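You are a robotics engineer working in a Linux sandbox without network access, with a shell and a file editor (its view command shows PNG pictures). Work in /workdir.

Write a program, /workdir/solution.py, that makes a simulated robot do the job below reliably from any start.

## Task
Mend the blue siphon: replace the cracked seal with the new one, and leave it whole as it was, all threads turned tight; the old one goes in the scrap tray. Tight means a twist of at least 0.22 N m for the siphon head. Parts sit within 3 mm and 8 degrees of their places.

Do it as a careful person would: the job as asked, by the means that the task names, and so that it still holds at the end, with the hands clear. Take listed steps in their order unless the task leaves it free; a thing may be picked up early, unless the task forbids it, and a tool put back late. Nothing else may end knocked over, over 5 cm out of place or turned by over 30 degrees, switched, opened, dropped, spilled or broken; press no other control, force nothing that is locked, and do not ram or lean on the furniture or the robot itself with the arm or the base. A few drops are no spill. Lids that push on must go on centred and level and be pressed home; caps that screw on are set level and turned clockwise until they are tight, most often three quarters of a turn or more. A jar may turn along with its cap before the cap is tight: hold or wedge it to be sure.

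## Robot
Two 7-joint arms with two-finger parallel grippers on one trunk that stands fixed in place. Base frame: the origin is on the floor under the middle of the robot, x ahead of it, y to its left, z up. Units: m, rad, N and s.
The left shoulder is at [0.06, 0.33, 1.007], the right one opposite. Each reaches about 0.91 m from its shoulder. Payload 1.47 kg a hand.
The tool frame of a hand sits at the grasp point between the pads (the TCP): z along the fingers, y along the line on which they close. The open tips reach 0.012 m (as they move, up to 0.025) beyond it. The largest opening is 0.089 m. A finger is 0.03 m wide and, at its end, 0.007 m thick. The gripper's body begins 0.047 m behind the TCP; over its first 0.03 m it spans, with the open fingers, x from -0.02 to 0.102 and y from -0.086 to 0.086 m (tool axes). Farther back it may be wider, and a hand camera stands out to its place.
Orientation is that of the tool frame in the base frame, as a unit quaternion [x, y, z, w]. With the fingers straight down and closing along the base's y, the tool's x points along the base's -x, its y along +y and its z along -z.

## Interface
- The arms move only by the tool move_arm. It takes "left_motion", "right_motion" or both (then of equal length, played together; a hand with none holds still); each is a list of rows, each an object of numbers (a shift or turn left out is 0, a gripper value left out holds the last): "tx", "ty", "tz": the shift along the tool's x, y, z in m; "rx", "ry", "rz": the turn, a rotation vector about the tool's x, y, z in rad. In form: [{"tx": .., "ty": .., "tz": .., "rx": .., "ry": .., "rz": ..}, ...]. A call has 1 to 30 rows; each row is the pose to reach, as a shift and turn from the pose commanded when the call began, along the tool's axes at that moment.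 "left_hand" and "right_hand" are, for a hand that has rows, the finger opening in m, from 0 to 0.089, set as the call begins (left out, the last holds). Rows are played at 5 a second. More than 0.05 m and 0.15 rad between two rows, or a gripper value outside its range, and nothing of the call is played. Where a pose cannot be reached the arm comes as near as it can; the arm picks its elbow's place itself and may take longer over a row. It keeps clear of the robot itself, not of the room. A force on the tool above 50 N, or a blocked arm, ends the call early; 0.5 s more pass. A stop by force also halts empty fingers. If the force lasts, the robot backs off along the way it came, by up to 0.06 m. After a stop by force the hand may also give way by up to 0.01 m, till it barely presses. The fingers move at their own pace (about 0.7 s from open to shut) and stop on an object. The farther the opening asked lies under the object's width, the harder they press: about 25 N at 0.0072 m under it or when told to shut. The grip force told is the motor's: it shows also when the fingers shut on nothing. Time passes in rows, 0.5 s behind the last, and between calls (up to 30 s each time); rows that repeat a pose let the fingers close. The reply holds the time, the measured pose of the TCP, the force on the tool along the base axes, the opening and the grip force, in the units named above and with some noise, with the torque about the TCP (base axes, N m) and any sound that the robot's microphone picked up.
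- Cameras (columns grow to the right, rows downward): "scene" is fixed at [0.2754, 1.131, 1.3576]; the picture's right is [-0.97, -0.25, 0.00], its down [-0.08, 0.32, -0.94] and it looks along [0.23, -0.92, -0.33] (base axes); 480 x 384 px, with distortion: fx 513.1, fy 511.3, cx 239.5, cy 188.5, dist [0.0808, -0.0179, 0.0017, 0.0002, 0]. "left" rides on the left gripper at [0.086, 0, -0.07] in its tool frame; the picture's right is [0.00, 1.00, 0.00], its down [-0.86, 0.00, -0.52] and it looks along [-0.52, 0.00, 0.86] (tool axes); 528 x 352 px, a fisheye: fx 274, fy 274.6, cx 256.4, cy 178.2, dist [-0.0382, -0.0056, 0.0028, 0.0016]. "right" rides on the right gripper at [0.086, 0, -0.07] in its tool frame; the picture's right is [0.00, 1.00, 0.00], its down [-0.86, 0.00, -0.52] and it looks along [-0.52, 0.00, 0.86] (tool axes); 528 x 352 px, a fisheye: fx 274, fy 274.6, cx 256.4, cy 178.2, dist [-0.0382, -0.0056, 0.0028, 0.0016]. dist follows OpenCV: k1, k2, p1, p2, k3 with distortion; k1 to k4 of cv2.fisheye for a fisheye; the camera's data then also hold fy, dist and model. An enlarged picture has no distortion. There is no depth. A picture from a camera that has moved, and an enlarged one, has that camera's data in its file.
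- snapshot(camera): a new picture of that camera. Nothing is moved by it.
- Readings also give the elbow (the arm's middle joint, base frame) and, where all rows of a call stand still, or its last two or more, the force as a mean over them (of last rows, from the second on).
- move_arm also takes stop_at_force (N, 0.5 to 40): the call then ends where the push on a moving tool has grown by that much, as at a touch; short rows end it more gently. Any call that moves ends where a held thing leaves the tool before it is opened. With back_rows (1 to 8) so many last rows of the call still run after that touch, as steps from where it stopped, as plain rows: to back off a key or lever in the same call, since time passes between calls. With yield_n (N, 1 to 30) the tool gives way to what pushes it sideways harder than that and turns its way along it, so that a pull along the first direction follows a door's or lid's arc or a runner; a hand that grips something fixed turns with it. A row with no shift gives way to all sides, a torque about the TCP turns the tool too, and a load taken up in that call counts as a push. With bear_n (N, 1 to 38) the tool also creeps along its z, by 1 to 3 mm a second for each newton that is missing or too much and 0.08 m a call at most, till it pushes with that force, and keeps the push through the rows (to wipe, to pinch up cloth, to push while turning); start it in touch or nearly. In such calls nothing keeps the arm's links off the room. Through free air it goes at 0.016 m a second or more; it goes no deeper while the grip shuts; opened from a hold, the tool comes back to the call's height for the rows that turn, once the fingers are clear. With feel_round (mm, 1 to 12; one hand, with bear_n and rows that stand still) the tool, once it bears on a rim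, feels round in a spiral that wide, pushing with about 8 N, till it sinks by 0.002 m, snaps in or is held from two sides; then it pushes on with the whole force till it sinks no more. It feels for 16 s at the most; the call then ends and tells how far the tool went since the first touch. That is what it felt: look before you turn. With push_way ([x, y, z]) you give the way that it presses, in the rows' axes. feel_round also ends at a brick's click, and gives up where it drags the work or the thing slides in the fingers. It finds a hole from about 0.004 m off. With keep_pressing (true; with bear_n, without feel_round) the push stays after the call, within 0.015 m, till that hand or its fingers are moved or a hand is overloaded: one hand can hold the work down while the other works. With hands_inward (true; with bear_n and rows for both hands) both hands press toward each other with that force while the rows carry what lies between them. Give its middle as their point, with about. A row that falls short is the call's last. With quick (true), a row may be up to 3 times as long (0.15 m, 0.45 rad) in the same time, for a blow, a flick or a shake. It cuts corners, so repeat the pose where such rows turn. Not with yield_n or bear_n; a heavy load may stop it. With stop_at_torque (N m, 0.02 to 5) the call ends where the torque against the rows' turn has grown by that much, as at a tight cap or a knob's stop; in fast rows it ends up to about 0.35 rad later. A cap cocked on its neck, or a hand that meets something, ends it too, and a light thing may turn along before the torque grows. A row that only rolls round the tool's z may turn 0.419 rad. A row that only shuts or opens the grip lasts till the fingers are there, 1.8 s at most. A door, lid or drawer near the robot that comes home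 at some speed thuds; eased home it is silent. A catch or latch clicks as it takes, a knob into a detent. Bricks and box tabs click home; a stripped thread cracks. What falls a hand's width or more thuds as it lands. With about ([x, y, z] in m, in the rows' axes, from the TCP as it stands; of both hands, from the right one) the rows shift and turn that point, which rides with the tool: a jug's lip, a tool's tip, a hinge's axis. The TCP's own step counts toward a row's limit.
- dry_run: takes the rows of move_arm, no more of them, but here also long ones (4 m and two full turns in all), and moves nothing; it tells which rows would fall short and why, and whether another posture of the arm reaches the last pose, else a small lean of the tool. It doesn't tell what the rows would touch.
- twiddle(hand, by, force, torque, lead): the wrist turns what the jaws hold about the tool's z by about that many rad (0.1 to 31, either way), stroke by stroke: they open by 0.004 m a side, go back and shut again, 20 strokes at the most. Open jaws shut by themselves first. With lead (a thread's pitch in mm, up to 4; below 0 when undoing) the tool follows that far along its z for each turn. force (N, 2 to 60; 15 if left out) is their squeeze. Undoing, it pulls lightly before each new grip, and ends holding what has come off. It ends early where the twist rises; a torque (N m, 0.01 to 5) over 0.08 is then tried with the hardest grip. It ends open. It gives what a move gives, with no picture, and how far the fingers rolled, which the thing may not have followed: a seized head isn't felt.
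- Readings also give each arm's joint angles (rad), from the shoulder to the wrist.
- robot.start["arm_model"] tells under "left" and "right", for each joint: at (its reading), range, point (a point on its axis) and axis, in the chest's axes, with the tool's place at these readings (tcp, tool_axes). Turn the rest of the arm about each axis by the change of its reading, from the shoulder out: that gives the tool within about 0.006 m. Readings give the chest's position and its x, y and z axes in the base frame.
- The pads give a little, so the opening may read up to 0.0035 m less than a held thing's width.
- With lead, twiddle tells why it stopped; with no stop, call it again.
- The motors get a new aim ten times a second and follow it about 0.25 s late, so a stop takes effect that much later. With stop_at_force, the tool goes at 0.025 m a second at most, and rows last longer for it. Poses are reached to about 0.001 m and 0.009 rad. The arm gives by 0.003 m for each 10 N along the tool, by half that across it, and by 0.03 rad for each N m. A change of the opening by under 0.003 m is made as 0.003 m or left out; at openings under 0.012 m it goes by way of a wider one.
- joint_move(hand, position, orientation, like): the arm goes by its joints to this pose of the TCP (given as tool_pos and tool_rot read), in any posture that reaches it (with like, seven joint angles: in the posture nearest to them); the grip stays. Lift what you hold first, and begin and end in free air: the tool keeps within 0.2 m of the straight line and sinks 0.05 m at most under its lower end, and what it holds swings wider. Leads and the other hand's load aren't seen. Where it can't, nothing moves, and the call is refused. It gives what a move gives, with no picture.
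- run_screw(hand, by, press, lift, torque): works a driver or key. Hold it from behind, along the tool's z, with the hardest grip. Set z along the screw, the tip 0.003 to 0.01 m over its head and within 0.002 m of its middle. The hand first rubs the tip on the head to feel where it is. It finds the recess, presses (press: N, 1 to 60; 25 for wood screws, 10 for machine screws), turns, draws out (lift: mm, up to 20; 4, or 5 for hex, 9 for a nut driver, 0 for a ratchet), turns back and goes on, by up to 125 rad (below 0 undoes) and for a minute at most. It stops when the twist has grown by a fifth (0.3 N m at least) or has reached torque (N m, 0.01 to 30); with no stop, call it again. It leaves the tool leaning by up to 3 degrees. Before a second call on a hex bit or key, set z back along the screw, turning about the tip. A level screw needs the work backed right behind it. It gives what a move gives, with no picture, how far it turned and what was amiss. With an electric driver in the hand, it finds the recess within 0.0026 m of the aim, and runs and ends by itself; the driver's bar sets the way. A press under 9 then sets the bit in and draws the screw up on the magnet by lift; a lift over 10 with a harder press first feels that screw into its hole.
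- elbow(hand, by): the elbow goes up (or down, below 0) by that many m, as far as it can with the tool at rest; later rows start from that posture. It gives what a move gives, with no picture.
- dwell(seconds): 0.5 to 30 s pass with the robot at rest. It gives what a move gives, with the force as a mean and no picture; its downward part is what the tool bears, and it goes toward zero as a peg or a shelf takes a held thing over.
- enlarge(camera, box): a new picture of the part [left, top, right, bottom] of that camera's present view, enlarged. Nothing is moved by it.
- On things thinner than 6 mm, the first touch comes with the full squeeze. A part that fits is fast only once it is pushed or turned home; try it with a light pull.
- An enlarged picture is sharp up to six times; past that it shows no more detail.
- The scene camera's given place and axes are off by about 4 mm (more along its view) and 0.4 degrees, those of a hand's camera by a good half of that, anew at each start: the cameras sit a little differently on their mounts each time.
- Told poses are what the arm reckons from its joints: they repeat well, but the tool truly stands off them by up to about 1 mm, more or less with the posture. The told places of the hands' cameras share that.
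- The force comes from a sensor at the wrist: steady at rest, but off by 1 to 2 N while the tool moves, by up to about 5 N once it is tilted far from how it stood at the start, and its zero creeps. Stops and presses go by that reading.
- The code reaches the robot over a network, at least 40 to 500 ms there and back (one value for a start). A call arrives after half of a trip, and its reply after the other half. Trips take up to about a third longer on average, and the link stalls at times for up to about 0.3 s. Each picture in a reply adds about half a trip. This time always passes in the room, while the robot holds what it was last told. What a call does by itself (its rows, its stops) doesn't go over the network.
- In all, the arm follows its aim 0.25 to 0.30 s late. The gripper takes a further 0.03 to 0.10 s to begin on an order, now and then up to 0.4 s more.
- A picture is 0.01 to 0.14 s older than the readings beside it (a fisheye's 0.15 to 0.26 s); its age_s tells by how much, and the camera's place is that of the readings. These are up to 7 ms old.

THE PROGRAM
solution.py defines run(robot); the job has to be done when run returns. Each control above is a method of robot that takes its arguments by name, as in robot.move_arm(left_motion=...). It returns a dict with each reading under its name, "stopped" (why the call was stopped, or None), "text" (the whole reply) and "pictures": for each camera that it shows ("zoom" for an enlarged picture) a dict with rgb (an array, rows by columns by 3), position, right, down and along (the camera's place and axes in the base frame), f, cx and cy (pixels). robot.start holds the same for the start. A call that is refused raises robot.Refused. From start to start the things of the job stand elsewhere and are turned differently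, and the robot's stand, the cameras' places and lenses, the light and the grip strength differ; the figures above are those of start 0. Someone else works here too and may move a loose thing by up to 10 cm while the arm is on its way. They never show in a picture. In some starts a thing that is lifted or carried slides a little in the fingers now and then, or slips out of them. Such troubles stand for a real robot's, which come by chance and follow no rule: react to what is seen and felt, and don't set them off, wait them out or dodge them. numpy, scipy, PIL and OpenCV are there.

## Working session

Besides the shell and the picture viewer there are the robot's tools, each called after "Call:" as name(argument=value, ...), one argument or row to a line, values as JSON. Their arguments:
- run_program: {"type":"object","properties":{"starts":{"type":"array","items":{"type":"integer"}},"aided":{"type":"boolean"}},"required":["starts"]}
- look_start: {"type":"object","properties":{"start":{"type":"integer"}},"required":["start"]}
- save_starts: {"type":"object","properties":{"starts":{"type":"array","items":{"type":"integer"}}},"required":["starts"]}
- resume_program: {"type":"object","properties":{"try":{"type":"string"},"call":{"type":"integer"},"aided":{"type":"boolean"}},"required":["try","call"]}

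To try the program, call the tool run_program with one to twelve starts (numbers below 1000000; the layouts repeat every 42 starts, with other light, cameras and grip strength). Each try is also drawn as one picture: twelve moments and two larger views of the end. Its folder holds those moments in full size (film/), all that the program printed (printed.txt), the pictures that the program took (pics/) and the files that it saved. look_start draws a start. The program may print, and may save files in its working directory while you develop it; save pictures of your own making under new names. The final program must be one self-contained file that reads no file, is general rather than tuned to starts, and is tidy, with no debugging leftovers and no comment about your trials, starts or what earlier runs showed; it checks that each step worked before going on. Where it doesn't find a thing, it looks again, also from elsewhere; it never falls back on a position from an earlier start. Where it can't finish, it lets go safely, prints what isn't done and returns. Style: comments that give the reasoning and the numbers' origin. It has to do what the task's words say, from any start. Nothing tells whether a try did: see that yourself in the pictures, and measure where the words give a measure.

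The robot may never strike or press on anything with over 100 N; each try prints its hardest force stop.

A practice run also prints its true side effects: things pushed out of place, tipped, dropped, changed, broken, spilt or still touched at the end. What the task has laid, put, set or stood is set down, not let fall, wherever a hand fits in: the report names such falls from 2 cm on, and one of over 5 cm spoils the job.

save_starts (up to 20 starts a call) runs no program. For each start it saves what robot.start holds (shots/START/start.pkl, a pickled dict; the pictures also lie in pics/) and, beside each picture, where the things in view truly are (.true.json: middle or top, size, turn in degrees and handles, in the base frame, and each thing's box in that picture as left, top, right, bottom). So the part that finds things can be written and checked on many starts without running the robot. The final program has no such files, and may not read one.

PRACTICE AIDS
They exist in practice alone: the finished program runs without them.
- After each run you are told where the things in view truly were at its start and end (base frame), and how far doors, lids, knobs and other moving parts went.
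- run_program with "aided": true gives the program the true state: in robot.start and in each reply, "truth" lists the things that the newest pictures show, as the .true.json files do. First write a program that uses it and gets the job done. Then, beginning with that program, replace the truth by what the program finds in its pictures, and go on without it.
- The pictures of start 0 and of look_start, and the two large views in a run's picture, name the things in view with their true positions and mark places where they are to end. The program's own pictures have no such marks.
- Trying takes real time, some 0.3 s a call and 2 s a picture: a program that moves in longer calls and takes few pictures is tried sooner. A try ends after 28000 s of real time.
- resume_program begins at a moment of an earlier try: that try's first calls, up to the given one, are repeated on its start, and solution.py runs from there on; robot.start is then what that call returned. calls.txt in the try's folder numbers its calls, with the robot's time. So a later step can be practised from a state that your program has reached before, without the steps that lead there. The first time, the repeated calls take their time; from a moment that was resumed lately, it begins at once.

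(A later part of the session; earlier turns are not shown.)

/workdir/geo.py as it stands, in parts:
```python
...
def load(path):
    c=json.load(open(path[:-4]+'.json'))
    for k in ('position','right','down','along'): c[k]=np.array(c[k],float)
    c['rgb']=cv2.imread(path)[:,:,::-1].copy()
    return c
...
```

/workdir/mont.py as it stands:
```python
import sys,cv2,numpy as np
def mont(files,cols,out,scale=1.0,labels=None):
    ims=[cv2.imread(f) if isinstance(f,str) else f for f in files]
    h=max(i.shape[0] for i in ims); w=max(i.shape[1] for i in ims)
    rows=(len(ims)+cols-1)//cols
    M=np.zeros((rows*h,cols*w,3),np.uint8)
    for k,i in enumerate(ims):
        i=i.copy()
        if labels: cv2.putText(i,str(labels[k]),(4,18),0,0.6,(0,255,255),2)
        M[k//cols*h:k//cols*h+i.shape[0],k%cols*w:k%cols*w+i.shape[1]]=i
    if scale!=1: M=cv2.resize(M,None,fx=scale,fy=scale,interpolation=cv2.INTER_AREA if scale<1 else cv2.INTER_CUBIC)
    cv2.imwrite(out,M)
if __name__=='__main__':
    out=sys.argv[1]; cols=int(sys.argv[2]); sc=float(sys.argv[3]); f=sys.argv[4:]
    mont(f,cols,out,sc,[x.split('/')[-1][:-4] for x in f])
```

```bash
cd /workdir; cat src/hooks.py src/x_c.py; cat t25.py lg.sh
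```

```text
# ======== practice only ========
import json, traceback, time
np.set_printoptions(precision=1, suppress=True, linewidth=220)
TRUE_NAME = {"head": "siphon head", "valve": "brass valve", "cracked seal": "cracked seal", "new seal": "new seal", "flask": "siphon flask", "scrap tray": "scrap tray"}
MID = {"head": .035, "valve": .0125, "cracked seal": .009, "new seal": .009, "flask": -.074, "scrap tray": .014}
class Spy:
    def __init__(s, r):
        s._r = r; s.start = r.start; s.truth = {}; s.n = 0; s.log = open("moves.txt", "w"); s.ev = open("log.txt", "w"); s.looks = []; s._note(r.start); s.fresh = []; s.Refused = r.Refused
    def _note(s, rep):
        for t in rep.get("truth", []): s.truth[t["name"]] = t
    prev = None
    def watch(s, name):
        names = ("siphon flask", "new seal", "brass valve")
        if not all(n in s.fresh for n in names[1:]) or min(s.truth[n]["centre"][2] for n in names[1:]) < 0.9: s.prev = None; return
        f, a, b = (s.truth[n] for n in names)
        now = np.array([a["yaw"] - f["yaw"], b["yaw"] - f["yaw"], a["tilt"], b["tilt"]])
        s.inner = (a["centre"], a["tilt"], b["centre"], b["tilt"], s.n)
        if s.prev is not None and np.abs((now - s.prev + 180) % 360 - 180).max() > 3.5: s.say("KICK", now - s.prev, s.inner, s.truth.get("siphon head", {}).get("centre"))
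        s.prev = now
    inner = None
    def say(s, *a):
        line = " ".join(("%.2f" % x if isinstance(x, float) else str(x)) for x in (s.n,) + a)
        s.ev.write(line + "\n"); s.ev.flush()
    def __getattr__(s, name):
        f = getattr(s._r, name)
        def g(**kw):
            rep = s.last = f(**kw); s.n += 1; s._note(rep); s.fresh = [t["name"] for t in rep.get("truth", [])]
            s.watch(name)
            if name == "move_arm":
                h = "left" if "left_motion" in kw else "right"
                R = Rotation.from_quat(rep[h + "_tool_rot"]).as_matrix()
                extra = [k for k in rep if "joints allow" not in k and not k.startswith(('left_', 'right_', 'chest', 'time', 'stopped', 'text', 'truth', 'pictures', 'arm_model', 'stops so'))]
                line = f"{s.n} t{rep['time']} {h[0]} n{len(kw[h+'_motion'])} {rep[h+'_tool_pos']} yaw {np.degrees(np.arctan2(-R[0,1],R[1,1])):.1f} tilt {np.degrees(np.arctan2(R[2,0],-R[2,2])):.1f} F{rep[h+'_contact_force']} T{rep[h+'_ft_torque']} w{rep[h+'_grip_width']} {rep[h+'_gripper_force']} q{rep[h+'_joint angles']} el{rep[h+'_elbow']} {(rep['stopped'] or '')[:200]} {[(k, rep[k]) for k in extra]}"
                s.log.write(line + "\n"); s.log.flush()
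                if extra or (rep["stopped"] and "stop_at_force" not in kw): s.say("  !", h, (rep["stopped"] or "")[:200], [(k, rep[k]) for k in extra])
            return rep
        return g
_look = Bench.look
def look(self, arm, thing, guess, pose):
    view, lie = _look(self, arm, thing, guess, pose); r = self.robot
    t = r.truth.get(TRUE_NAME[thing.name]) if TRUE_NAME[thing.name] in r.fresh else None
    r.looks.append(dict(call=r.n, side=arm.side, kind=thing.name, tag="top", guess=guess.foot.tolist(), gaxes=guess.axes.tolist(), truth=t, pos=arm.pos.tolist(), axes=arm.axes.tolist(), cam=list(map(float, view.picture["position"])), b=None if arm.camera_error is None else arm.camera_error.tolist()))
    json.dump(r.looks, open("looks.json", "w"))
    if lie is None: r.say("look", arm.side[0], thing.name, "NONE", t and (t["centre"], t.get("tilt")))
    else:
        c = lie.place(MID[thing.name] * UP)
        r.say("look", arm.side[0], thing.name, "yaw %.0f" % (arm.pose.yaw / DEG), c * 1000, "y %.1f lean %.0f" % (yaw_of(lie.axes) / DEG, np.arccos(min(lie.axes[2, 2], 1)) / DEG), "q", LASTQ[-1:], "dguess", (lie.foot - guess.foot) * 1000, *(("err", (c - t["centre"]) * 1000, t["yaw"], t.get("tilt")) if t else ()))
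    return view, lie
Bench.look = look
LASTQ = []
_settle = settle
def settle(*a):
    r = _settle(*a); LASTQ.append(round(float(r[0]), 2)); return r
def logged(cls, name, show=lambda self, res: res):
    f = getattr(cls, name)
    def g(self, *a, **k):
        res = f(self, *a, **k)
        self.robot.say(name, *[getattr(x, "name", getattr(x, "side", x if isinstance(x, str) else "")) for x in a], "->", show(self, res)); return res
    setattr(cls, name, g)
logged(Bench, "calibrate", lambda s, r: [a.camera_error if a.camera_error is None else a.camera_error * 1000 for a in s.arms])
logged(Bench, "scan", lambda s, r: [x.foot * 1000 for x in r])
logged(Job, "choose_hand", lambda s, r: r and (r[0][0].side, round(r[0][1].yaw / DEG), round(r[0][1].tilt / DEG)))
logged(Job, "take"); logged(Job, "move"); logged(Job, "recover"); logged(Job, "set_head_on"); logged(Job, "screw_head_down")
logged(Job, "lower", lambda s, r: round(float(r) * 1000, 1))
Job.note = lambda self, *a: self.robot.say(*a)
import pickle
THINGS = {t.name: t for t in (HEAD, VALVE, NEW_SEAL, OLD_SEAL, NECK, TRAY)}
def dump(j):
    st = dict(lies={t.name: tuple(l) for t, l in j.lies.items()}, stack=[t.name for t in j.stack], bare=np.packbits(j.bare), turner=j.turner.side,
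              plain={k: getattr(j, k) for k in ("dish", "board", "first_yaw", "undone", "failed_grips")},
              arms=[dict(pose=tuple(a.pose), plain={k: getattr(a, k) for k in ("aim_pos", "aim_axes", "opening", "camera_error")}) for a in j.arms])
    pickle.dump(st, open("state_%d.pkl" % j.robot.n, "wb"))
_step = Job.step
def step(self):
    dump(self); return _step(self)
Job.step = step
_untwist = Arm.untwist
def untwist(self):
    q = self.joints
    try: _untwist(self)
    except Exception as e: self.robot.say("untwist refused", repr(e)); raise
    self.robot.say("untwist", self.side, q, "->", self.joints, (self.pos - self.pose.pos) * 1000)
Arm.untwist = untwist
def restore(robot, st):
    robot.start.setdefault("pictures", {})
    for c in ("left", "right"): robot.start["pictures"].update(robot.snapshot(camera=c)["pictures"])
    robot.start.update({k: v for k, v in robot.dwell(seconds=0.5).items() if k != "pictures"})
    j = Job(Spy(robot))
    j.lies = {THINGS[n]: Lie(*l) for n, l in st["lies"].items()}; j.stack = [THINGS[n] for n in st["stack"]]
    j.bare = np.unpackbits(st["bare"])[:FIELD.shape[0] * FIELD.shape[1]].reshape(FIELD.shape[:2]) > 0
    j.__dict__.update(st["plain"])
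    for a, s in zip(j.arms, st["arms"]): a.pose = Pose(*s["pose"]); a.__dict__.update(s["plain"])
    j.turner, j.holder = j.arms if st["turner"] == "left" else j.arms[::-1]
    return j
_mend = Job.mend
def mend(self):
    try: _mend(self)
    except Exception:
        self.robot.say(traceback.format_exc()); raise
    finally: self.robot.say("calls", self.robot.n)
Job.mend = mend
_run = run
def run(robot):
    r = Spy(robot); _run(r)
    print("inner", r.inner, r.n)
def topple(j, part, up=-20, down=55):
    arm = j.turner; lie = j.find(arm, part)
    pose = j.stances(arm, part, lie, up * DEG)[0][1]
    assert j.take(arm, part, pose)
    xy, yaw = j.free_spot(arm, part, down * DEG, lambda p: np.mean(arm.yaw_range(p)) + np.array([-60, -45, 45, 60]) * DEG)
    j.lower(arm, j.set_pose(arm, np.array(xy), TABLE, yaw, down * DEG)); j.let_go(arm, TABLE); j.check(arm, part)
    j.robot.say("=== toppled", part.name)
class Done(Exception): pass
def experiment(j):
    r = j.robot; arm = j.turner; hold = j.holder
    j.park(hold); arm.fingers(NEW_SEAL.gape); j.hold_flask()
    if not ("new seal" in r.fresh and "brass valve" in r.fresh): r.snapshot(camera="scene")
    xy = j.flask.copy(); mid = np.mean(arm.yaw_range(at(xy, 0))); yaw = np.clip(arm.pose.yaw, mid - 2.0, mid + 2.0)
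    names = ("siphon flask", "new seal", "brass valve"); log = open("exp.txt", "w"); out = []
    def rel():
        f, a, b = (r.truth[n] for n in names)
        return np.array([a["yaw"] - f["yaw"], b["yaw"] - f["yaw"], a["tilt"], b["tilt"]])
    last = [rel()]
    def chk(tag, count=True):
        now = rel(); L = r.last
        extra = [(k, L[k]) for k in L if "joints allow" not in k and not k.startswith(('left_', 'right_', 'chest', 'time', 'stopped', 'text', 'truth', 'pictures', 'arm_model', 'stops so'))]
        kick = count and (np.abs((now - last[0] + 180) % 360 - 180).max() > 2.5 or bool(L["stopped"]))
        st = " | ".join("%d,%d,%d y%d t%d" % (*np.rint(np.array(t["centre"]) * 1000), t["yaw"], t["tilt"]) for t in (r.truth[n] for n in names))
        log.write("%s %d %s %d F%s H%s %s %s %s\n" % ("KICK" if kick else "ok", r.n, tag, last[0][0], L[arm.side + "_contact_force"], L[hold.side + "_contact_force"], st, (L["stopped"] or "")[:80], extra or "")); log.flush()
        if kick: out.append((tag, int(last[0][0]), ((now - last[0] + 180) % 360 - 180).astype(int).tolist(), bool(L["stopped"])))
        last[0] = now
        if now[2:].max() > 12 or abs(r.truth["new seal"]["centre"][2] - .92) > .0035 or abs(r.truth["brass valve"]["centre"][2] - .936) > .0035: raise Done
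    done = 0
    try:
        for level in (15, 9, 2, -9, 15, -3):
            turn = -((last[0][0] - level + 15) % 30 - 15) * DEG
            p = grip_pose(NEW_SEAL, resting(NEW_SEAL, xy, NEW_SEAL.seat), yaw - turn / 2, 0.0); q = p._replace(yaw=yaw + turn / 2)
            if not done: arm.go(raised(p, 0.05))
            arm.go(raised(p, 0.012), step=0.01, opening=NEW_SEAL.gape); arm.go(p, step=0.004); arm.fingers(NEW_SEAL.width - PINCH)
            arm.play([raised(between(p, q, s), z) for s, z in ((0, .001), (0, .002), (.33, .002), (.67, .002), (1, .002), (1, .002), (1, .001), (1, 0), (1, -.0003))])
            arm.fingers(NEW_SEAL.width + 0.012); chk("turned", False)
            vp = grip_pose(VALVE, resting(VALVE, xy, VALVE.seat), q.yaw, 0.0)
            arm.go(vp, step=0.004); arm.fingers(VALVE.width - PINCH); chk("grip", False)
            for k in range(5):
                arm.play([raised(vp, z / 1000) for z in [1, 1.5, 0, -1, -1.4, -0.3] * 5]); chk("tap")
            arm.fingers(VALVE.gape); chk("open", False)
            hp = hold.pose
            for k in range(4):
                hold.play([hp._replace(pos=hp.pos + at(0.001 * heading(i * 1.1), 0)) for i in range(29)] + [hp]); chk("shake")
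            done += 1
    except Done: pass
    print("blocks", done, out)
    raise Done
def set_head_on(self): experiment(self)
Job.set_head_on = set_head_on
Spy.watch = lambda s, name: None
def run(robot):
    with suppress(Done): _run(Spy(robot))
import json,glob
for d in sorted(glob.glob('runs/034_*')+glob.glob('runs/043_*')+glob.glob('runs/057_*')+glob.glob('runs/058_*')):
    try: L=json.load(open(d+'/looks.json'))
    except: continue
    fl=[l['truth']['yaw'] for l in L if l['kind']=='flask' and l['truth']]
    se=[l['truth']['yaw'] for l in L if l['kind']=='new seal' and l['truth'] and l['truth']['centre'][2]>.9]
    if fl and se:
        r=[round((s-fl[-1]+15)%30-15) for s in se]
        print(d[5:],fl[-1],se,r)
#!/bin/sh
# compact log: lg.sh run_dir [from call]
awk -v a=${2:-0} '$1+0>=a && $1 ~ /^[0-9]+$/' runs/$1/log.txt | grep -v "joints allow" | awk '{ if ($2=="tap") {t=t" "$0; gsub(/[0-9]+ +tap/,"|",t)} else { if (t!="") {gsub(/ +/," ",t); print "   taps" t; t=""}; print } }' | sed 's/ \+/ /g; s/dguess/dg/; s/y -0.0 lean 0 //' | cut -c1-${3:-330}
```

```bash
cd /workdir; ls runs | tail -30; for d in runs/059_*; do echo "== $d"; awk '{k=$3" "$4; if ($1=="KICK") K[k]++; if (!(k in N)) order[++n]=k; N[k]++} END {for (i=1;i<=n;i++) printf "%s:%d%s  ", order[i], N[order[i]], (K[order[i]]? "(K" K[order[i]] ")":""); print ""}' $d/exp.txt 2>/dev/null; tail -2 $d/exp.txt 2>/dev/null | cut -c1-260; done
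```

```text
057_start59
057_start60
057_start61
057_start62
057_start63
057_start64
058_start65
058_start66
058_start67
058_start68
058_start69
058_start70
058_start71
058_start72
058_start73
058_start74
058_start75
058_start76
059_start77
059_start78
059_start79
059_start80
059_start81
059_start82
059_start83
059_start84
059_start85
059_start86
059_start87
059_start88
== runs/059_start77
turned 45:1  grip 45:1  tap 45:3  tap 44:1  tap 43:1  open 43:1  shake 43:2  shake 42:2  turned 42:1  grip 40:1  tap 40:5  open 40:1  shake 40:4  turned 40:1  
ok 287 shake 40 F[0.9, -0.5, -0.2] H[1.7, 4.4, -1.3] 641,-77,829 y-121 t0 | 640,-77,920 y-81 t0 | 640,-76,936 y-64 t0  
ok 292 turned 40 F[0.9, -0.4, -0.2] H[1.2, 3.2, -1.4] 641,-77,829 y-121 t0 | 640,-77,920 y-88 t0 | 1277,912,10 y-114 t91  
== runs/059_start78
turned -77:1  grip -75:1  tap -75:2  tap -76:1  tap -77:2  open -78:1  shake -78:4  turned -78:1  grip -81:1  tap -81:2  tap -80:3  open -81:1  shake -81:1  shake -80:3  turned -80:1  grip -89:1  tap -89:5  open -88:1  shake -89:1  shake -88:3  turned -88:1  grip -99:1  tap -99:5  open -99:1  shake -100:4  turned -100:1  grip -105:1  tap -105:5  open -105:1  shake -105:4  turned -105:1  grip -92:1  tap -92:4  tap -93:1  open -92:1  shake -92:4  
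ok 336 shake -92 F[1.3, 0.4, 0.1] H[-0.6, 0.1, -0.8] 403,139,829 y-53 t0 | 404,139,920 y-145 t0 | 404,139,936 y-85 t0  
ok 337 shake -92 F[1.1, 0.4, 0.3] H[-0.6, 0.3, -0.8] 403,140,830 y-53 t0 | 404,140,921 y-145 t0 | 405,140,936 y-85 t0  
== runs/059_start79
== runs/059_start80
turned 26:1  
ok 249 turned 26 F[0.0, 0.2, 0.1] H[0.2, 0.6, -1.1] 449,-12,830 y-130 t0 | 449,-11,921 y-111 t0 | 449,-20,941 y-53 t131  
== runs/059_start81
turned -56:1  grip -46:1  tap -46:5  open -46:1  shake -46:4  turned -45:1  grip -52:1  tap -52:5  open -52:1  shake -52:4  turned -52:1  grip -57:1  tap -57:1(K1)  
ok 274 grip -57 F[0.2, 0.9, 1.0] H[-2.7, 3.3, 1.1] 501,-30,829 y-41 t0 | 501,-31,920 y-98 t0 | 501,-31,936 y-42 t0  
KICK 275 tap -57 F[0.2, 1.1, 1.0] H[-4.6, 1.1, 0.6] 500,-29,830 y-45 t1 | 500,-28,920 y-73 t1 | 491,-21,964 y85 t72 stopped in row 14 (right hand): the force on the tool passed its limit at 50 N ( 
== runs/059_start82
turned -14:2  grip -15:1  tap -15:4  tap -14:1  open -14:1  shake -14:4  grip -21:1  tap -21:1  tap -19:4  open -19:1  shake -19:4  turned -19:1  grip -27:1  
ok 285 turned -19 F[0.1, -0.2, 0.1] H[-1.9, 0.3, 0.2] 589,113,829 y-63 t0 | 591,113,920 y-90 t0 | 591,113,936 y-30 t0  
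ok 287 grip -27 F[0.2, -0.1, -0.1] H[-0.4, 0.0, 0.6] 590,111,829 y-67 t0 | 590,112,920 y-80 t0 | 591,116,944 y-33 t30  
== runs/059_start83
== runs/059_start84
turned 18:1  grip 16:1  tap 16:3(K1)  tap 19:1  tap 17:1  open 17:1  shake 17:4  turned 17:1  grip 10:1  tap 10:5  open 10:1  shake 10:4  turned 10:1  grip -1:1  tap -1:1(K1)  tap -4:3(K1)  tap -3:3  open -2:1  shake -2:4  turned -2:1  grip -10:1  tap -10:5  open -10:1  shake -10:4  turned -10:1  grip -15:1  tap -15:5  open -16:1  shake -16:4  turned -16:1  grip -4:1  
ok 333 tap -4 F[-0.2, 0.6, 3.4] H[-1.8, 0.4, -0.4] 610,16,829 y-98 t0 | 610,16,920 y-102 t0 | 610,16,936 y178 t0  
KICK 334 tap -4 F[0.2, 0.4, 0.9] H[-1.0, -0.7, -0.2] 610,15,829 y-99 t0 | 610,15,920 y-96 t0 | 609,18,942 y-169 t15  
== runs/059_start85
turned 24:1  grip 16:1  tap 16:5  open 16:1  shake 16:4  turned 16:1  
ok 259 shake 16 F[0.7, -0.8, -0.4] H[-0.6, -3.9, 3.0] 476,45,829 y-103 t0 | 477,46,920 y-87 t0 | 477,46,936 y-112 t0  
ok 264 turned 16 F[0.6, -0.7, -0.4] H[-0.4, -4.1, 2.9] 476,45,829 y-102 t0 | 477,46,920 y-94 t0 | 514,-644,10 y-52 t91  
== runs/059_start86
turned -43:1  
ok 325 turned -43 F[0.7, 0.1, -0.2] H[0.0, 0.5, 0.7] 500,188,829 y-53 t0 | 500,188,920 y-94 t0 | 553,242,750 y88 t91  
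== runs/059_start87
turned 42:1  grip 45:1  tap 45:5  open 45:1  shake 45:4  turned 45:1  
ok 266 shake 45 F[0.3, 0.6, 0.1] H[0.5, -0.5, -1.5] 525,-4,830 y-96 t0 | 525,-5,921 y-51 t0 | 525,-5,936 y-94 t0  
ok 271 turned 45 F[-0.3, 0.9, 0.2] H[0.1, 0.0, -1.3] 525,-4,829 y-96 t0 | 525,-4,920 y-63 t0 | 484,-957,10 y124 t91  
== runs/059_start88
turned 7:1  grip 16:1  tap 16:4  tap 15:1  open 15:1  shake 15:4  turned 15:1  
ok 306 shake 15 F[-0.1, -0.3, 0.2] H[-0.3, -0.7, -0.2] 513,133,829 y-104 t1 | 513,134,920 y-89 t1 | 513,134,936 y117 t1  
ok 311 turned 15 F[-0.6, -0.2, 0.2] H[-0.2, -0.1, -0.7] 513,133,829 y-104 t0 | 513,135,926 y-87 t21 | 89,433,10 y144 t91  
```

```bash
cd /workdir; python3 t25.py; ls runs/058_65* ; ls shots | head -3; ls shots | wc -l; ls shots/900042 shots/900042/pics; cat shots/900042/pics/*scene*.true.json | head -c 3000
```

```text
034_start37 -79.0 [-72.0, -72.0] [7, 7]
034_start42 -98.0 [-95.0, -95.0] [3, 3]
034_start43 -101.0 [-81.0, -81.0] [-10, -10]
034_start45 -96.0 [-53.0, -53.0] [13, 13]
034_start47 -113.0 [-62.0, -62.0] [-9, -9]
034_start48 -83.0 [-73.0] [10]
034_start49 -115.0 [-107.0, -107.0] [8, 8]
034_start50 -98.0 [-109.0, -109.0] [-11, -11]
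034_start51 -113.0 [-121.0, -121.0] [-8, -8]
034_start52 -54.0 [-73.0, -73.0] [11, 11]
043_start53 -58.0 [-77.0, -77.0] [11, 11]
043_start54 -109.0 [-76.0, -76.0] [3, 3]
043_start55 -83.0 [-86.0, -86.0] [-3, -3]
043_start56 -69.0 [-73.0, -73.0, -70.0, -70.0, -70.0, -70.0, -70.0, -68.0, -68.0, -69.0] [-4, -4, -1, -1, -1, -1, -1, 1, 1, 0]
043_start57 -91.0 [-80.0, -80.0] [11, 11]
043_start58 -60.0 [-88.0, -88.0] [2, 2]
043_start59 -68.0 [-92.0, -92.0] [6, 6]
043_start60 -88.0 [-93.0, -93.0] [-5, -5]
043_start61 -66.0 [-90.0, -90.0] [6, 6]
043_start62 -120.0 [-91.0, -91.0] [-1, -1]
043_start63 -77.0 [-67.0, -67.0] [10, 10]
043_start64 -46.0 [-110.0, -110.0] [-4, -4]
057_start53 -58.0 [-77.0, -77.0] [11, 11]
057_start54 -109.0 [-79.0, -79.0] [0, 0]
057_start55 -84.0 [-85.0, -85.0] [-1, -1]
057_start56 -69.0 [-73.0, -73.0] [-4, -4]
057_start57 -91.0 [-81.0, -81.0] [10, 10]
057_start58 -60.0 [-89.0, -89.0] [1, 1]
057_start59 -67.0 [-92.0, -92.0] [5, 5]
057_start60 -88.0 [-94.0, -94.0] [-6, -6]
057_start61 -66.0 [-87.0, -87.0] [9, 9]
057_start62 -120.0 [-81.0, -81.0] [9, 9]
057_start63 -77.0 [-67.0, -67.0] [10, 10]
057_start64 -46.0 [-113.0, -113.0] [-7, -7]
058_start65 -111.0 [-102.0, -102.0] [9, 9]
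058_start66 -89.0 [-60.0, -60.0] [-1, -1]
058_start67 -92.0 [-91.0, -91.0] [1, 1]
058_start68 -84.0 [-96.0, -96.0] [-12, -12]
058_start69 -82.0 [-105.0, -105.0] [7, 7]
058_start70 -122.0 [-127.0, -127.0] [-5, -5]
058_start71 -113.0 [-91.0, -91.0] [-8, -8]
058_start72 -118.0 [-78.0, -78.0] [10, 10]
058_start73 -56.0 [-81.0, -81.0] [5, 5]
058_start74 -83.0 [-106.0, -106.0] [7, 7]
058_start75 -119.0 [-63.0, -63.0] [-4, -4]
058_start76 -95.0 [-105.0, -105.0] [-10, -10]
0
1
10
122
shots/900042:
pics
start.pkl

shots/900042/pics:
000_left.json
000_left.png
000_left.true.json
000_right.json
000_right.png
000_right.true.json
000_scene.json
000_scene.png
000_scene.true.json
{"time_s": 0.0, "things": [{"name": "siphon flask", "centre": [0.533, 0.145, 0.829], "size": [0.088, 0.088, 0.178], "yaw": -88.0, "tilt": 0, "foot_top_z": [0.74, 0.918], "box": [182, 216, 225, 296]}, {"name": "new seal", "centre": [0.52, -0.024, 0.753], "size": [0.034, 0.034, 0.018], "yaw": -57.0, "tilt": 0, "foot_top_z": [0.744, 0.762], "box": [222, 316, 241, 334]}, {"name": "siphon head", "centre": [0.533, 0.144, 0.938], "size": [0.117, 0.052, 0.07], "yaw": -88.0, "tilt": 0, "foot_top_z": [0.903, 0.973], "box": [188, 176, 216, 218]}, {"name": "scrap", "top": [0.69, 0.155, 0.744], "size": [0.094, 0.094], "yaw": -90.0}]}ls: cannot access 'runs/058_65*': No such file or directory
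```

```bash
cd /workdir; ls runs/059_start88 runs/058_start76; ls runs/059_start88/pics 2>/dev/null | wc -l; du -sh runs my pics shots; df -h . | tail -1; python3 - <<'E'
import json,glob,collections
rows=[]
for d in sorted(glob.glob('shots/*')):
    T={}
    for f in glob.glob(d+'/pics/*.true.json'):
        for t in json.load(open(f))['things']: T[t['name']]=t
    g=lambda n:T.get(n,{}).get('yaw')
    rows.append((d[6:],g('siphon flask'),g('siphon head'),g('new seal'),g('spares dish'),g('scrap tray')))
for r in rows[:60]: print(r)
E
```

```text
runs/058_start76:
calls.txt
film.png
log.txt
looks.json
moves.txt
printed.txt
solution.py
state_0.pkl
state_115.pkl
state_138.pkl
state_167.pkl
state_200.pkl
state_235.pkl

runs/059_start88:
calls.txt
exp.txt
film.png
log.txt
looks.json
moves.txt
printed.txt
solution.py
state_0.pkl
state_114.pkl
state_136.pkl
state_165.pkl
state_193.pkl
state_216.pkl
state_248.pkl
state_273.pkl
0
228M	runs
31M	my
4.0K	pics
296M	shots
/dev/vda        252G  2.0G   80G   3% /
('0', -98.0, -98.0, -85.0, None, None)
('1', -103.0, -103.0, -83.0, None, None)
('10', -60.0, -60.0, -68.0, -68.0, None)
('11', -58.0, -58.0, -121.0, None, None)
('12', -110.0, -110.0, -75.0, None, 36.0)
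('13', -84.0, -84.0, -88.0, -88.0, None)
('14', -70.0, -70.0, -72.0, -72.0, None)
('15', -93.0, -93.0, -86.0, -86.0, None)
('16', -61.0, -61.0, -91.0, None, None)
('17', -68.0, -68.0, -90.0, None, None)
('18', -88.0, -88.0, -79.0, None, 128.0)
('19', -67.0, -67.0, -90.0, -90.0, None)
('2', -52.0, -52.0, -94.0, None, None)
('20', -121.0, -121.0, -88.0, -88.0, None)
('21', -77.0, -77.0, -121.0, None, None)
('22', -46.0, -46.0, -111.0, None, None)
('23', -112.0, -112.0, -106.0, -106.0, None)
('24', -88.0, -88.0, -57.0, -57.0, None)
('25', -92.0, -92.0, -98.0, -98.0, None)
('26', -85.0, -85.0, -91.0, -91.0, 153.0)
('27', -82.0, -82.0, -105.0, -105.0, None)
('28', -121.0, -121.0, -123.0, None, None)
('29', -112.0, -112.0, -88.0, None, None)
('3', -96.0, -96.0, -58.0, None, None)
('30', -120.0, -120.0, -78.0, None, None)
('31', -55.0, -55.0, -85.0, None, None)
('32', -83.0, -83.0, -110.0, None, None)
('33', -119.0, -119.0, -63.0, None, None)
('34', -94.0, -94.0, -98.0, None, 43.0)
('35', -122.0, -122.0, -78.0, None, None)
('36', -56.0, -56.0, -127.0, -127.0, None)
('37', -78.0, -78.0, -76.0, None, None)
('38', -130.0, -130.0, -106.0, -106.0, None)
('39', -40.0, -40.0, -96.0, -96.0, None)
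('4', -105.0, -105.0, -103.0, -103.0, None)
('40', -64.0, -64.0, -83.0, None, None)
('41', -60.0, -60.0, -106.0, -106.0, None)
('5', -113.0, -113.0, -63.0, None, None)
('6', -84.0, -84.0, -77.0, None, None)
('7', -114.0, -114.0, -105.0, -105.0, None)
('8', -99.0, -99.0, -107.0, None, None)
('9', -113.0, -113.0, -123.0, None, None)
('900042', -88.0, -88.0, -57.0, None, None)
('900043', -92.0, -92.0, -98.0, None, None)
('900044', -85.0, -85.0, -91.0, -91.0, 153.0)
('900045', -82.0, -82.0, -105.0, -105.0, 93.0)
('900046', -121.0, -121.0, -123.0, None, None)
('900047', -112.0, -112.0, -88.0, None, None)
('900048', -120.0, -120.0, -78.0, None, None)
('900049', -55.0, -55.0, -85.0, None, None)
('900050', -83.0, -83.0, -110.0, None, None)
('900051', -119.0, -119.0, -63.0, -63.0, None)
('900052', -94.0, -94.0, -98.0, None, None)
('900053', -122.0, -122.0, -78.0, None, None)
('900054', -56.0, -56.0, -127.0, -127.0, None)
('900055', -78.0, -78.0, -76.0, None, None)
('900056', -130.0, -130.0, -106.0, -106.0, None)
('900057', -40.0, -40.0, -96.0, -96.0, None)
('900058', -64.0, -64.0, -83.0, -83.0, None)
('900059', -60.0, -60.0, -106.0, -106.0, None)
```

```bash
cd /workdir; sh lg.sh 058_start70 0 220 | head -80; sed -n '165,200p' runs/058_start70/moves.txt | cut -c1-130
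```

```text
6 look l head yaw 0 [574.4 60.8 938.1] y -121.6 lean 0 q [0.7] dg [6.4 4.8 0.1] err [-1.6 1.8 0.1] -121.00 0
10 look l head yaw 180 [575.8 59.9 937.7] y -121.6 lean 0 q [0.68] dg [ 1.4 -0.9 -0.3] err [-0.2 0.9 -0.3] -121.00 0
14 look l head yaw 0 [574.6 61.4 938.4] y -121.7 lean 0 q [0.74] dg [0.2 0.5 0.4] err [-1.4 2.4 0.4] -121.00 0
14 calibrate left head -> [array([-0.6, -0.7, 0.1]), None]
17 look l head yaw 0 [575.2 60.6 938.3] y -121.7 lean 0 q [0.74] dg [ 0.8 -0.2 0.3] err [-0.8 1.6 0.3] -121.00 0
22 look l head yaw 0 [575.3 60.4 938.5] y -121.7 lean 0 q [0.78] dg [-0. -0.3 0.5] err [-0.7 1.4 0.5] -121.00 0
28 look l head yaw 0 [574.9 60.6 938.2] y -121.5 lean 0 q [0.75] dg [-0.5 0.2 0.2] err [-0.1 0.6 0.2] -121.00 0
39 slip 0.70 -1.34
51 slip 0.65 0.20
63 slip 0.65 -0.30
75 slip 0.62 0.06
87 slip 0.64 -0.42
109 lower left -> -0.50
114 look l head yaw 237 [647.8 -50.9 774.7] y -102.3 lean 0 q [0.84] dg [-0.4 1.3 -0.3] err [-0.2 1.1 -0.3] -102.00 0
114 choose_hand valve table -> ('left', 232, 0)
118 look l valve yaw 232 [575.3 62. 941.6] q [0.78] dg [0.3 1.4 6.1] err [0.3 2. 6.6] -122.00 0
126 take left valve -> True
132 lower left -> -0.30
137 look l valve yaw 112 [486.8 -11.6 753. ] q [1.0] dg [-1.1 1. 0.5] err [-0.2 0.4 1. ] 78.00 0
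137 move valve table -> None
137 choose_hand cracked seal tray -> ('left', 112, 8)
142 look l cracked seal yaw 112 [574.2 61.2 919.9] q [0.95] dg [-0.3 0.3 -0.1] err [-0.8 1.2 -0.1] -122.00 0
150 take left cracked seal -> True
154 look l scrap tray yaw 112 [739.7 55.9 754. ] y -0.3 lean 0 q [0.8] dg [-0.3 3.9 0. ] err [-0.3 0.9 0. ] -90.00 0
159 lower left -> -0.00
164 look l scrap tray yaw 168 [739.5 55.7 754. ] y -0.3 lean 0 q [0.75] dg [-0.2 -0.1 0. ] err [-0.5 0.7 0. ] -90.00 0
167 look l cracked seal yaw 168 [739.8 57.2 753.9] q [0.98] dg [0.2 0.7 0.9] err [-0.2 0.2 0.9] -66.00 0
167 move cracked seal tray -> None
167 choose_hand new seal flask -> ('left', 157, 0)
173 look l new seal yaw 157 [ 539.8 -116.3 753.2] q [1.0] dg [-0.2 3.7 0.2] err [-1.2 0.7 0.2] -123.00 0
181 take left new seal -> True
185 look l flask yaw 152 [574.2 60.8 829. ] q [0.8] dg [ 0.1 -0.4 0. ] err [-0.8 0.8 0. ] -122.00 0
190 lower left -> -0.10
 taps | [0.2 0. ] -0.12
195 look l new seal yaw 152 [574.9 61.2 920.3] q [0.95] dg [0.4 0.4 0.3] err [-1.1 1.2 0.3] -127.00 0
195 move new seal flask -> None
195 choose_hand valve flask -> ('left', 71, 0)
200 look l valve yaw 111 [486.9 -11.5 752.8] q [1.0] dg [ 0.1 -0.1 0.3] err [-0.1 0.5 0.8] 78.00 0
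210 take left valve -> True
214 look l new seal yaw 72 [575.1 61.2 920.2] q [0.87] dg [0.3 0. 0.2] err [-0.9 1.2 0.2] -127.00 0
218 lower left -> 0.20
 taps | [0.2 0.1] 0.19
223 look l valve yaw 73 [574.5 61.9 935.3] q [1.0] dg [-0.8 0.5 -0.2] err [-0.5 0.9 -0.7] 79.00 0
223 move valve flask -> None
228 look l head yaw 58 [648. -50.8 775.4] y -102.4 lean 0 q [0.9] dg [0.2 0. 0.4] err [0. 1.2 0.4] -102.00 0
236 take left head -> True
240 look l valve yaw 52 [574.8 61.8 935.6] q [1.0] dg [ 0.2 -0.1 0.1] err [-0.2 0.8 -0.4] 79.00 0
245 look l valve yaw 52 [574.4 61.7 935.7] q [1.0] dg [-0.4 -0.2 0.2] err [-0.6 0.7 -0.3] 79.00 0
251 look l valve yaw 52 [573.7 61.9 936. ] q [1.0] dg [-0.7 0.2 0.5] err [-0.3 0.9 0. ] 80.00 0
256 lower left -> 6.30
256 short 6.35 [ 0. -0.4]
257 ! left stopped in row 3 (left hand): it sank and bears again, or is held from two sides; the commanded pose is now the measured one [('the left tool went since the first touch', [0.0012, -0.0002, -0.0058])]
257 short 0.45 [ 1.7 -0.8]
257 short 0.45 [ 1.7 -0.8]
258 set_head_on -> True
261 undone 1006.42 None
271 undone 826.15 None
281 undone 646.15 None
291 undone 466.15 None
301 undone 286.15 None
311 undone 106.15 None
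319 ! left stopped in row 20 (left hand): the torque grew by the amount asked; the commanded pose is now the measured one []
321 undone 1.88 stopped in row 20 (left hand): the torque grew by the amount asked; the commanded pose is now the measured one
325 screw_head_down -> True
327 calls 327
219 t388.4 l n4 [0.5754, 0.0618, 0.9572] yaw 72.6 tilt 0.1 F[-0.6, 0.0, 0.8] T[0.0, -0.09, -0.01] w0.0348 0.1 q[1.035, 0.468, -0.7
220 t390.1 l n5 [0.5749, 0.0619, 0.9971] yaw 72.6 tilt 0.1 F[-0.1, 0.1, 0.4] T[-0.01, -0.02, 0.0] w0.0348 0.0 q[1.019, 0.443, -0.6
221 t391.1 l n2 [0.5919, 0.1139, 1.0059] yaw 72.2 tilt 0.0 F[-0.7, -0.1, 0.7] T[0.02, -0.1, 0.0] w0.0348 0.0 q[0.937, 0.421, -0.70
224 t394.7 l n4 [0.5919, 0.1138, 1.0058] yaw 72.3 tilt -0.1 F[-0.6, 0.1, 0.4] T[0.0, -0.08, -0.01] w0.076 0.1 q[0.939, 0.421, -0.7
225 t396.3 l n4 [0.6613, 0.0034, 0.9672] yaw 57.6 tilt -0.1 F[-0.8, 0.2, 0.6] T[-0.04, -0.12, -0.01] w0.0763 0.1 q[0.67, 0.958, -0
226 t398.3 l n3 [0.6776, -0.0047, 0.8567] yaw 57.7 tilt -0.0 F[-0.2, 0.7, 0.6] T[-0.09, -0.03, -0.01] w0.076 0.1 q[0.712, 1.061, -
229 t402.6 l n3 [0.6479, -0.0512, 0.8422] yaw 77.4 tilt 0.0 F[-0.2, -0.1, 0.6] T[0.03, -0.02, 0.0] w0.0763 0.1 q[0.813, 1.066, -0.
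232 t406.7 l n9 [0.6478, -0.0501, 0.8017] yaw 77.4 tilt 0.0 F[-0.1, 0.2, 0.3] T[-0.02, 0.0, 0.0] w0.076 0.1 q[0.819, 1.1, -0.522, 
233 t408.3 l n5 [0.6477, -0.0508, 0.7821] yaw 77.4 tilt -0.1 F[-0.2, 0.6, 0.3] T[-0.07, -0.03, 0.0] w0.0763 0.1 q[0.836, 1.138, -0
234 t410.4 l n4 [0.648, -0.0506, 0.7831] yaw 77.3 tilt -0.0 F[-1.2, 0.8, 4.0] T[0.0, 0.07, 0.0] w0.0487 16.0 q[0.838, 1.133, -0.55
235 t412.1 l n5 [0.6486, -0.0505, 0.794] yaw 77.9 tilt -0.0 F[-0.4, 0.6, -0.1] T[-0.08, -0.06, -0.01] w0.0487 16.2 q[0.834, 1.119,
236 t413.5 l n4 [0.6481, -0.0503, 0.8273] yaw 77.8 tilt -0.0 F[0.1, 0.2, -0.4] T[-0.01, 0.01, 0.0] w0.0487 15.9 q[0.829, 1.077, -0
237 t415.9 l n8 [0.6214, -0.0333, 1.006] yaw 77.9 tilt -0.0 F[-0.6, 0.1, -0.4] T[0.0, -0.08, -0.02] w0.0487 16.1 q[0.775, 0.885, -
238 t417.9 l n6 [0.6089, 0.1057, 1.0057] yaw 51.7 tilt 0.1 F[-0.4, 0.3, -0.1] T[-0.01, -0.06, 0.0] w0.0487 16.4 q[0.848, 0.483, -0
241 t422.8 r n12 [0.5129, -0.132, 0.9647] yaw 72.3 tilt -90.0 F[-0.1, -0.8, -0.6] T[0.1, -0.04, 0.01] w0.0751 0.1 q[0.047, 0.175, 
242 t425.0 r n4 [0.5468, -0.0283, 0.8854] yaw 72.1 tilt -90.0 F[0.6, -0.5, -0.4] T[0.08, -0.04, 0.08] w0.0751 0.1 q[0.178, 0.496, 
243 t425.9 l n1 [0.6085, 0.1048, 1.0065] yaw 51.8 tilt 0.1 F[-0.4, 0.5, -0.9] T[-0.06, -0.05, 0.0] w0.0487 16.3 q[0.85, 0.482, -0.
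246 t429.1 r n1 [0.5519, -0.0081, 0.8852] yaw 72.1 tilt -90.0 F[0.2, -0.7, -0.7] T[0.11, -0.05, 0.04] w0.0751 0.1 q[0.204, 0.517, 
247 t432.8 r n15 [0.5737, 0.0581, 0.8854] yaw 72.1 tilt -90.0 F[-0.1, -0.7, -1.0] T[0.16, -0.07, 0.02] w0.0751 0.0 q[0.284, 0.604,
248 t434.8 r n4 [0.5742, 0.0573, 0.885] yaw 71.9 tilt -90.0 F[1.8, -1.3, 0.3] T[0.09, -0.03, 0.05] w0.042 26.0 q[0.284, 0.606, 0.1
249 t435.7 l n1 [0.6085, 0.1047, 1.0062] yaw 51.8 tilt 0.1 F[-0.6, 0.3, -0.6] T[-0.04, -0.09, 0.0] w0.0487 16.3 q[0.848, 0.482, -0
252 t438.2 l n1 [0.6079, 0.1054, 1.0195] yaw 52.2 tilt 0.1 F[-0.5, 0.3, -0.7] T[-0.04, -0.05, 0.0] w0.0487 16.3 q[0.867, 0.487, -0
253 t439.4 l n3 [0.5741, 0.0611, 1.02] yaw 52.0 tilt -0.5 F[-0.5, 0.7, -0.6] T[-0.09, -0.08, 0.0] w0.0487 16.4 q[0.974, 0.424, -0.
254 t442.1 l n9 [0.5746, 0.0609, 0.9797] yaw 52.0 tilt 0.1 F[-0.3, -0.1, -0.3] T[0.01, -0.05, 0.0] w0.0487 16.3 q[0.969, 0.436, -0
255 t443.7 l n5 [0.5736, 0.0611, 0.9664] yaw 52.0 tilt 0.1 F[0.1, 0.3, 0.2] T[-0.04, 0.01, -0.01] w0.0487 16.6 q[0.97, 0.438, -0.6
256 t446.0 l n23 [0.574, 0.0606, 0.9614] yaw 52.0 tilt 0.1 F[-0.3, -0.1, 0.9] T[0.0, -0.11, 0.0] w0.0487 16.4 q[1.002, 0.452, -0.6
257 t449.1 l n3 [0.5757, 0.0601, 0.9555] yaw 52.0 tilt -0.1 F[-0.2, 0.2, 0.9] T[0.0, -0.07, -0.02] w0.0487 16.9 q[0.993, 0.464, -0
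258 t450.5 l n4 [0.5756, 0.0601, 0.9555] yaw 52.0 tilt -0.1 F[-0.8, 0.2, 0.6] T[0.02, -0.08, 0.02] w0.0487 27.3 q[0.993, 0.464, -0
259 t453.0 l n9 [0.5758, 0.0596, 0.955] yaw -15.5 tilt 0.1 F[-1.0, 0.0, 1.1] T[0.03, -0.11, 0.03] w0.0487 27.2 q[0.841, 0.424, -0.
260 t455.1 l n4 [0.5757, 0.0596, 0.955] yaw -15.5 tilt 0.1 F[-0.8, 0.4, 0.6] T[-0.04, -0.13, 0.0] w0.0763 0.0 q[0.841, 0.424, -0.4
261 t456.5 l n4 [0.5755, 0.0597, 1.0144] yaw -15.5 tilt 0.1 F[-0.3, 0.5, 0.2] T[-0.07, -0.04, 0.0] w0.0763 0.0 q[0.817, 0.4, -0.43
262 t457.4 l n1 [0.5755, 0.0597, 1.0136] yaw -15.5 tilt 0.1 F[-0.7, 0.1, 0.3] T[-0.01, -0.09, -0.01] w0.0763 0.0 q[0.817, 0.401, -
263 t460.4 l n12 [0.5751, 0.0605, 1.0146] yaw 78.4 tilt -0.0 F[-0.6, 0.3, 0.4] T[-0.03, -0.09, -0.01] w0.0763 0.0 q[1.012, 0.443, 
264 t463.3 l n11 [0.5759, 0.0612, 1.0142] yaw 164.7 tilt 0.2 F[-0.6, 0.3, 0.7] T[-0.03, -0.09, -0.02] w0.0763 0.0 q[1.178, 0.536, 
265 t465.7 l n9 [0.5754, 0.0605, 0.9739] yaw 164.5 tilt 0.0 F[-0.8, 0.5, 0.2] T[-0.06, -0.13, 0.01] w0.0763 0.0 q[1.189, 0.548, -0
266 t467.4 l n5 [0.5763, 0.0599, 0.9537] yaw 164.5 tilt 0.0 F[-0.6, -0.2, 0.4] T[0.04, -0.09, 0.0] w0.0763 0.1 q[1.187, 0.562, -0.
```

```bash
cd /workdir; ls my | head -100; python3 mont.py my/dish_a.png 3 1 shots/10/pics/000_left.png shots/10/pics/000_right.png shots/13/pics/000_left.png shots/13/pics/000_right.png shots/14/pics/000_left.png shots/14/pics/000_right.png
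```

```text
a.png
b.png
f_hand.png
f_head.png
f_parts.png
fits.pkl
m.png
m58.png
m73.png
m_left.png
m_scene.png
side.png
t3_cra_hover.png
t3_cra_top.png
t3_crac_top.png
t3_hea_hover.png
t3_hea_top.png
t3_head_top.png
t3_nec_top.png
t3_neck_top.png
t3_new _top.png
t3_new_hover.png
t3_new_top.png
t3_val_hover.png
t3_val_top.png
t3_valv_top.png
t8_cra.png
t8_hea.png
t8_new.png
t8_val.png
```

View /workdir/my/dish_a.png

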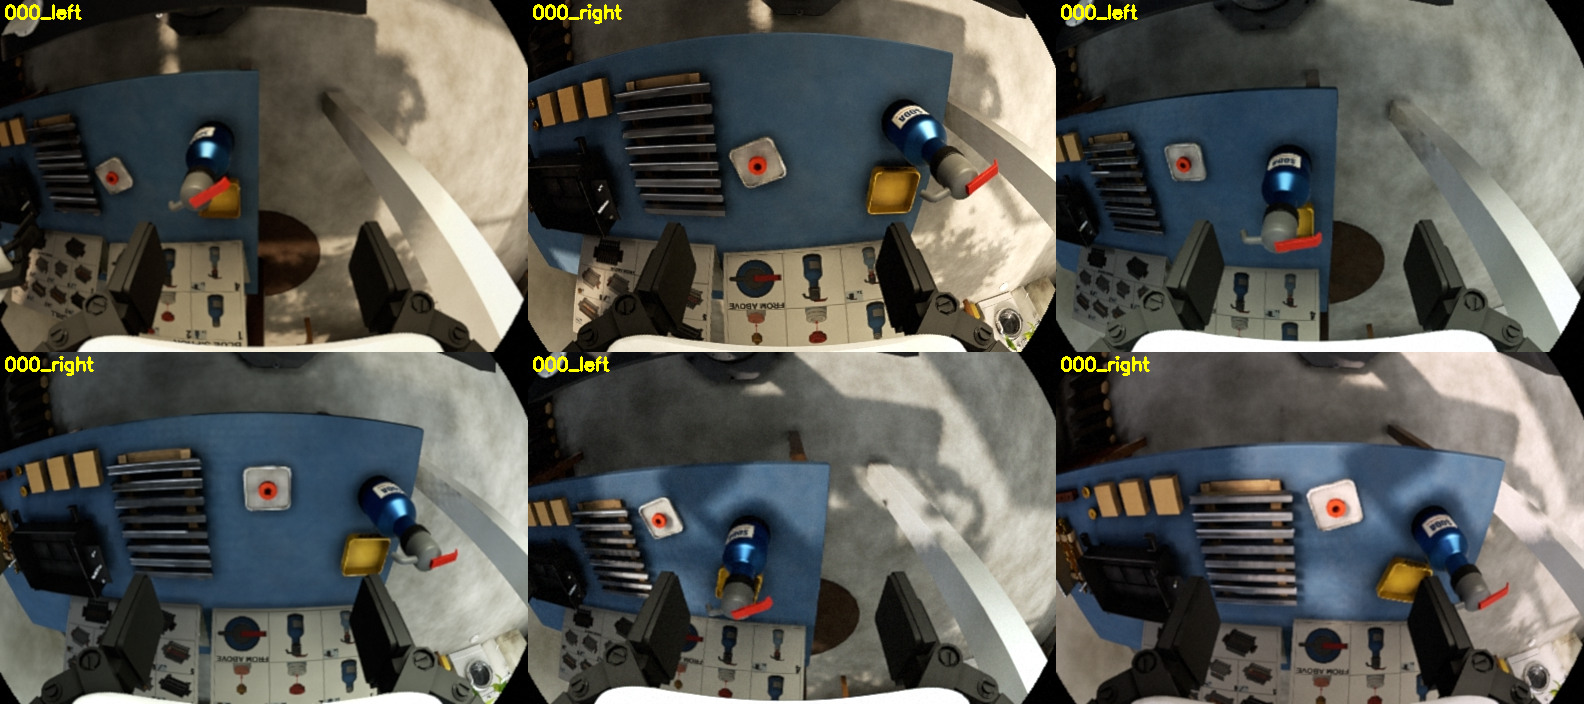

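```bash
cd /workdir; python3 -c "
from PIL import Image
for f in ('t3_new_top','t8_new','t3_new_hover'): print(f, Image.open('my/%s.png'%f).size)"
```

```text
t3_new_top (1448, 181)
t8_new (1448, 362)
t3_new_hover (1448, 181)
```

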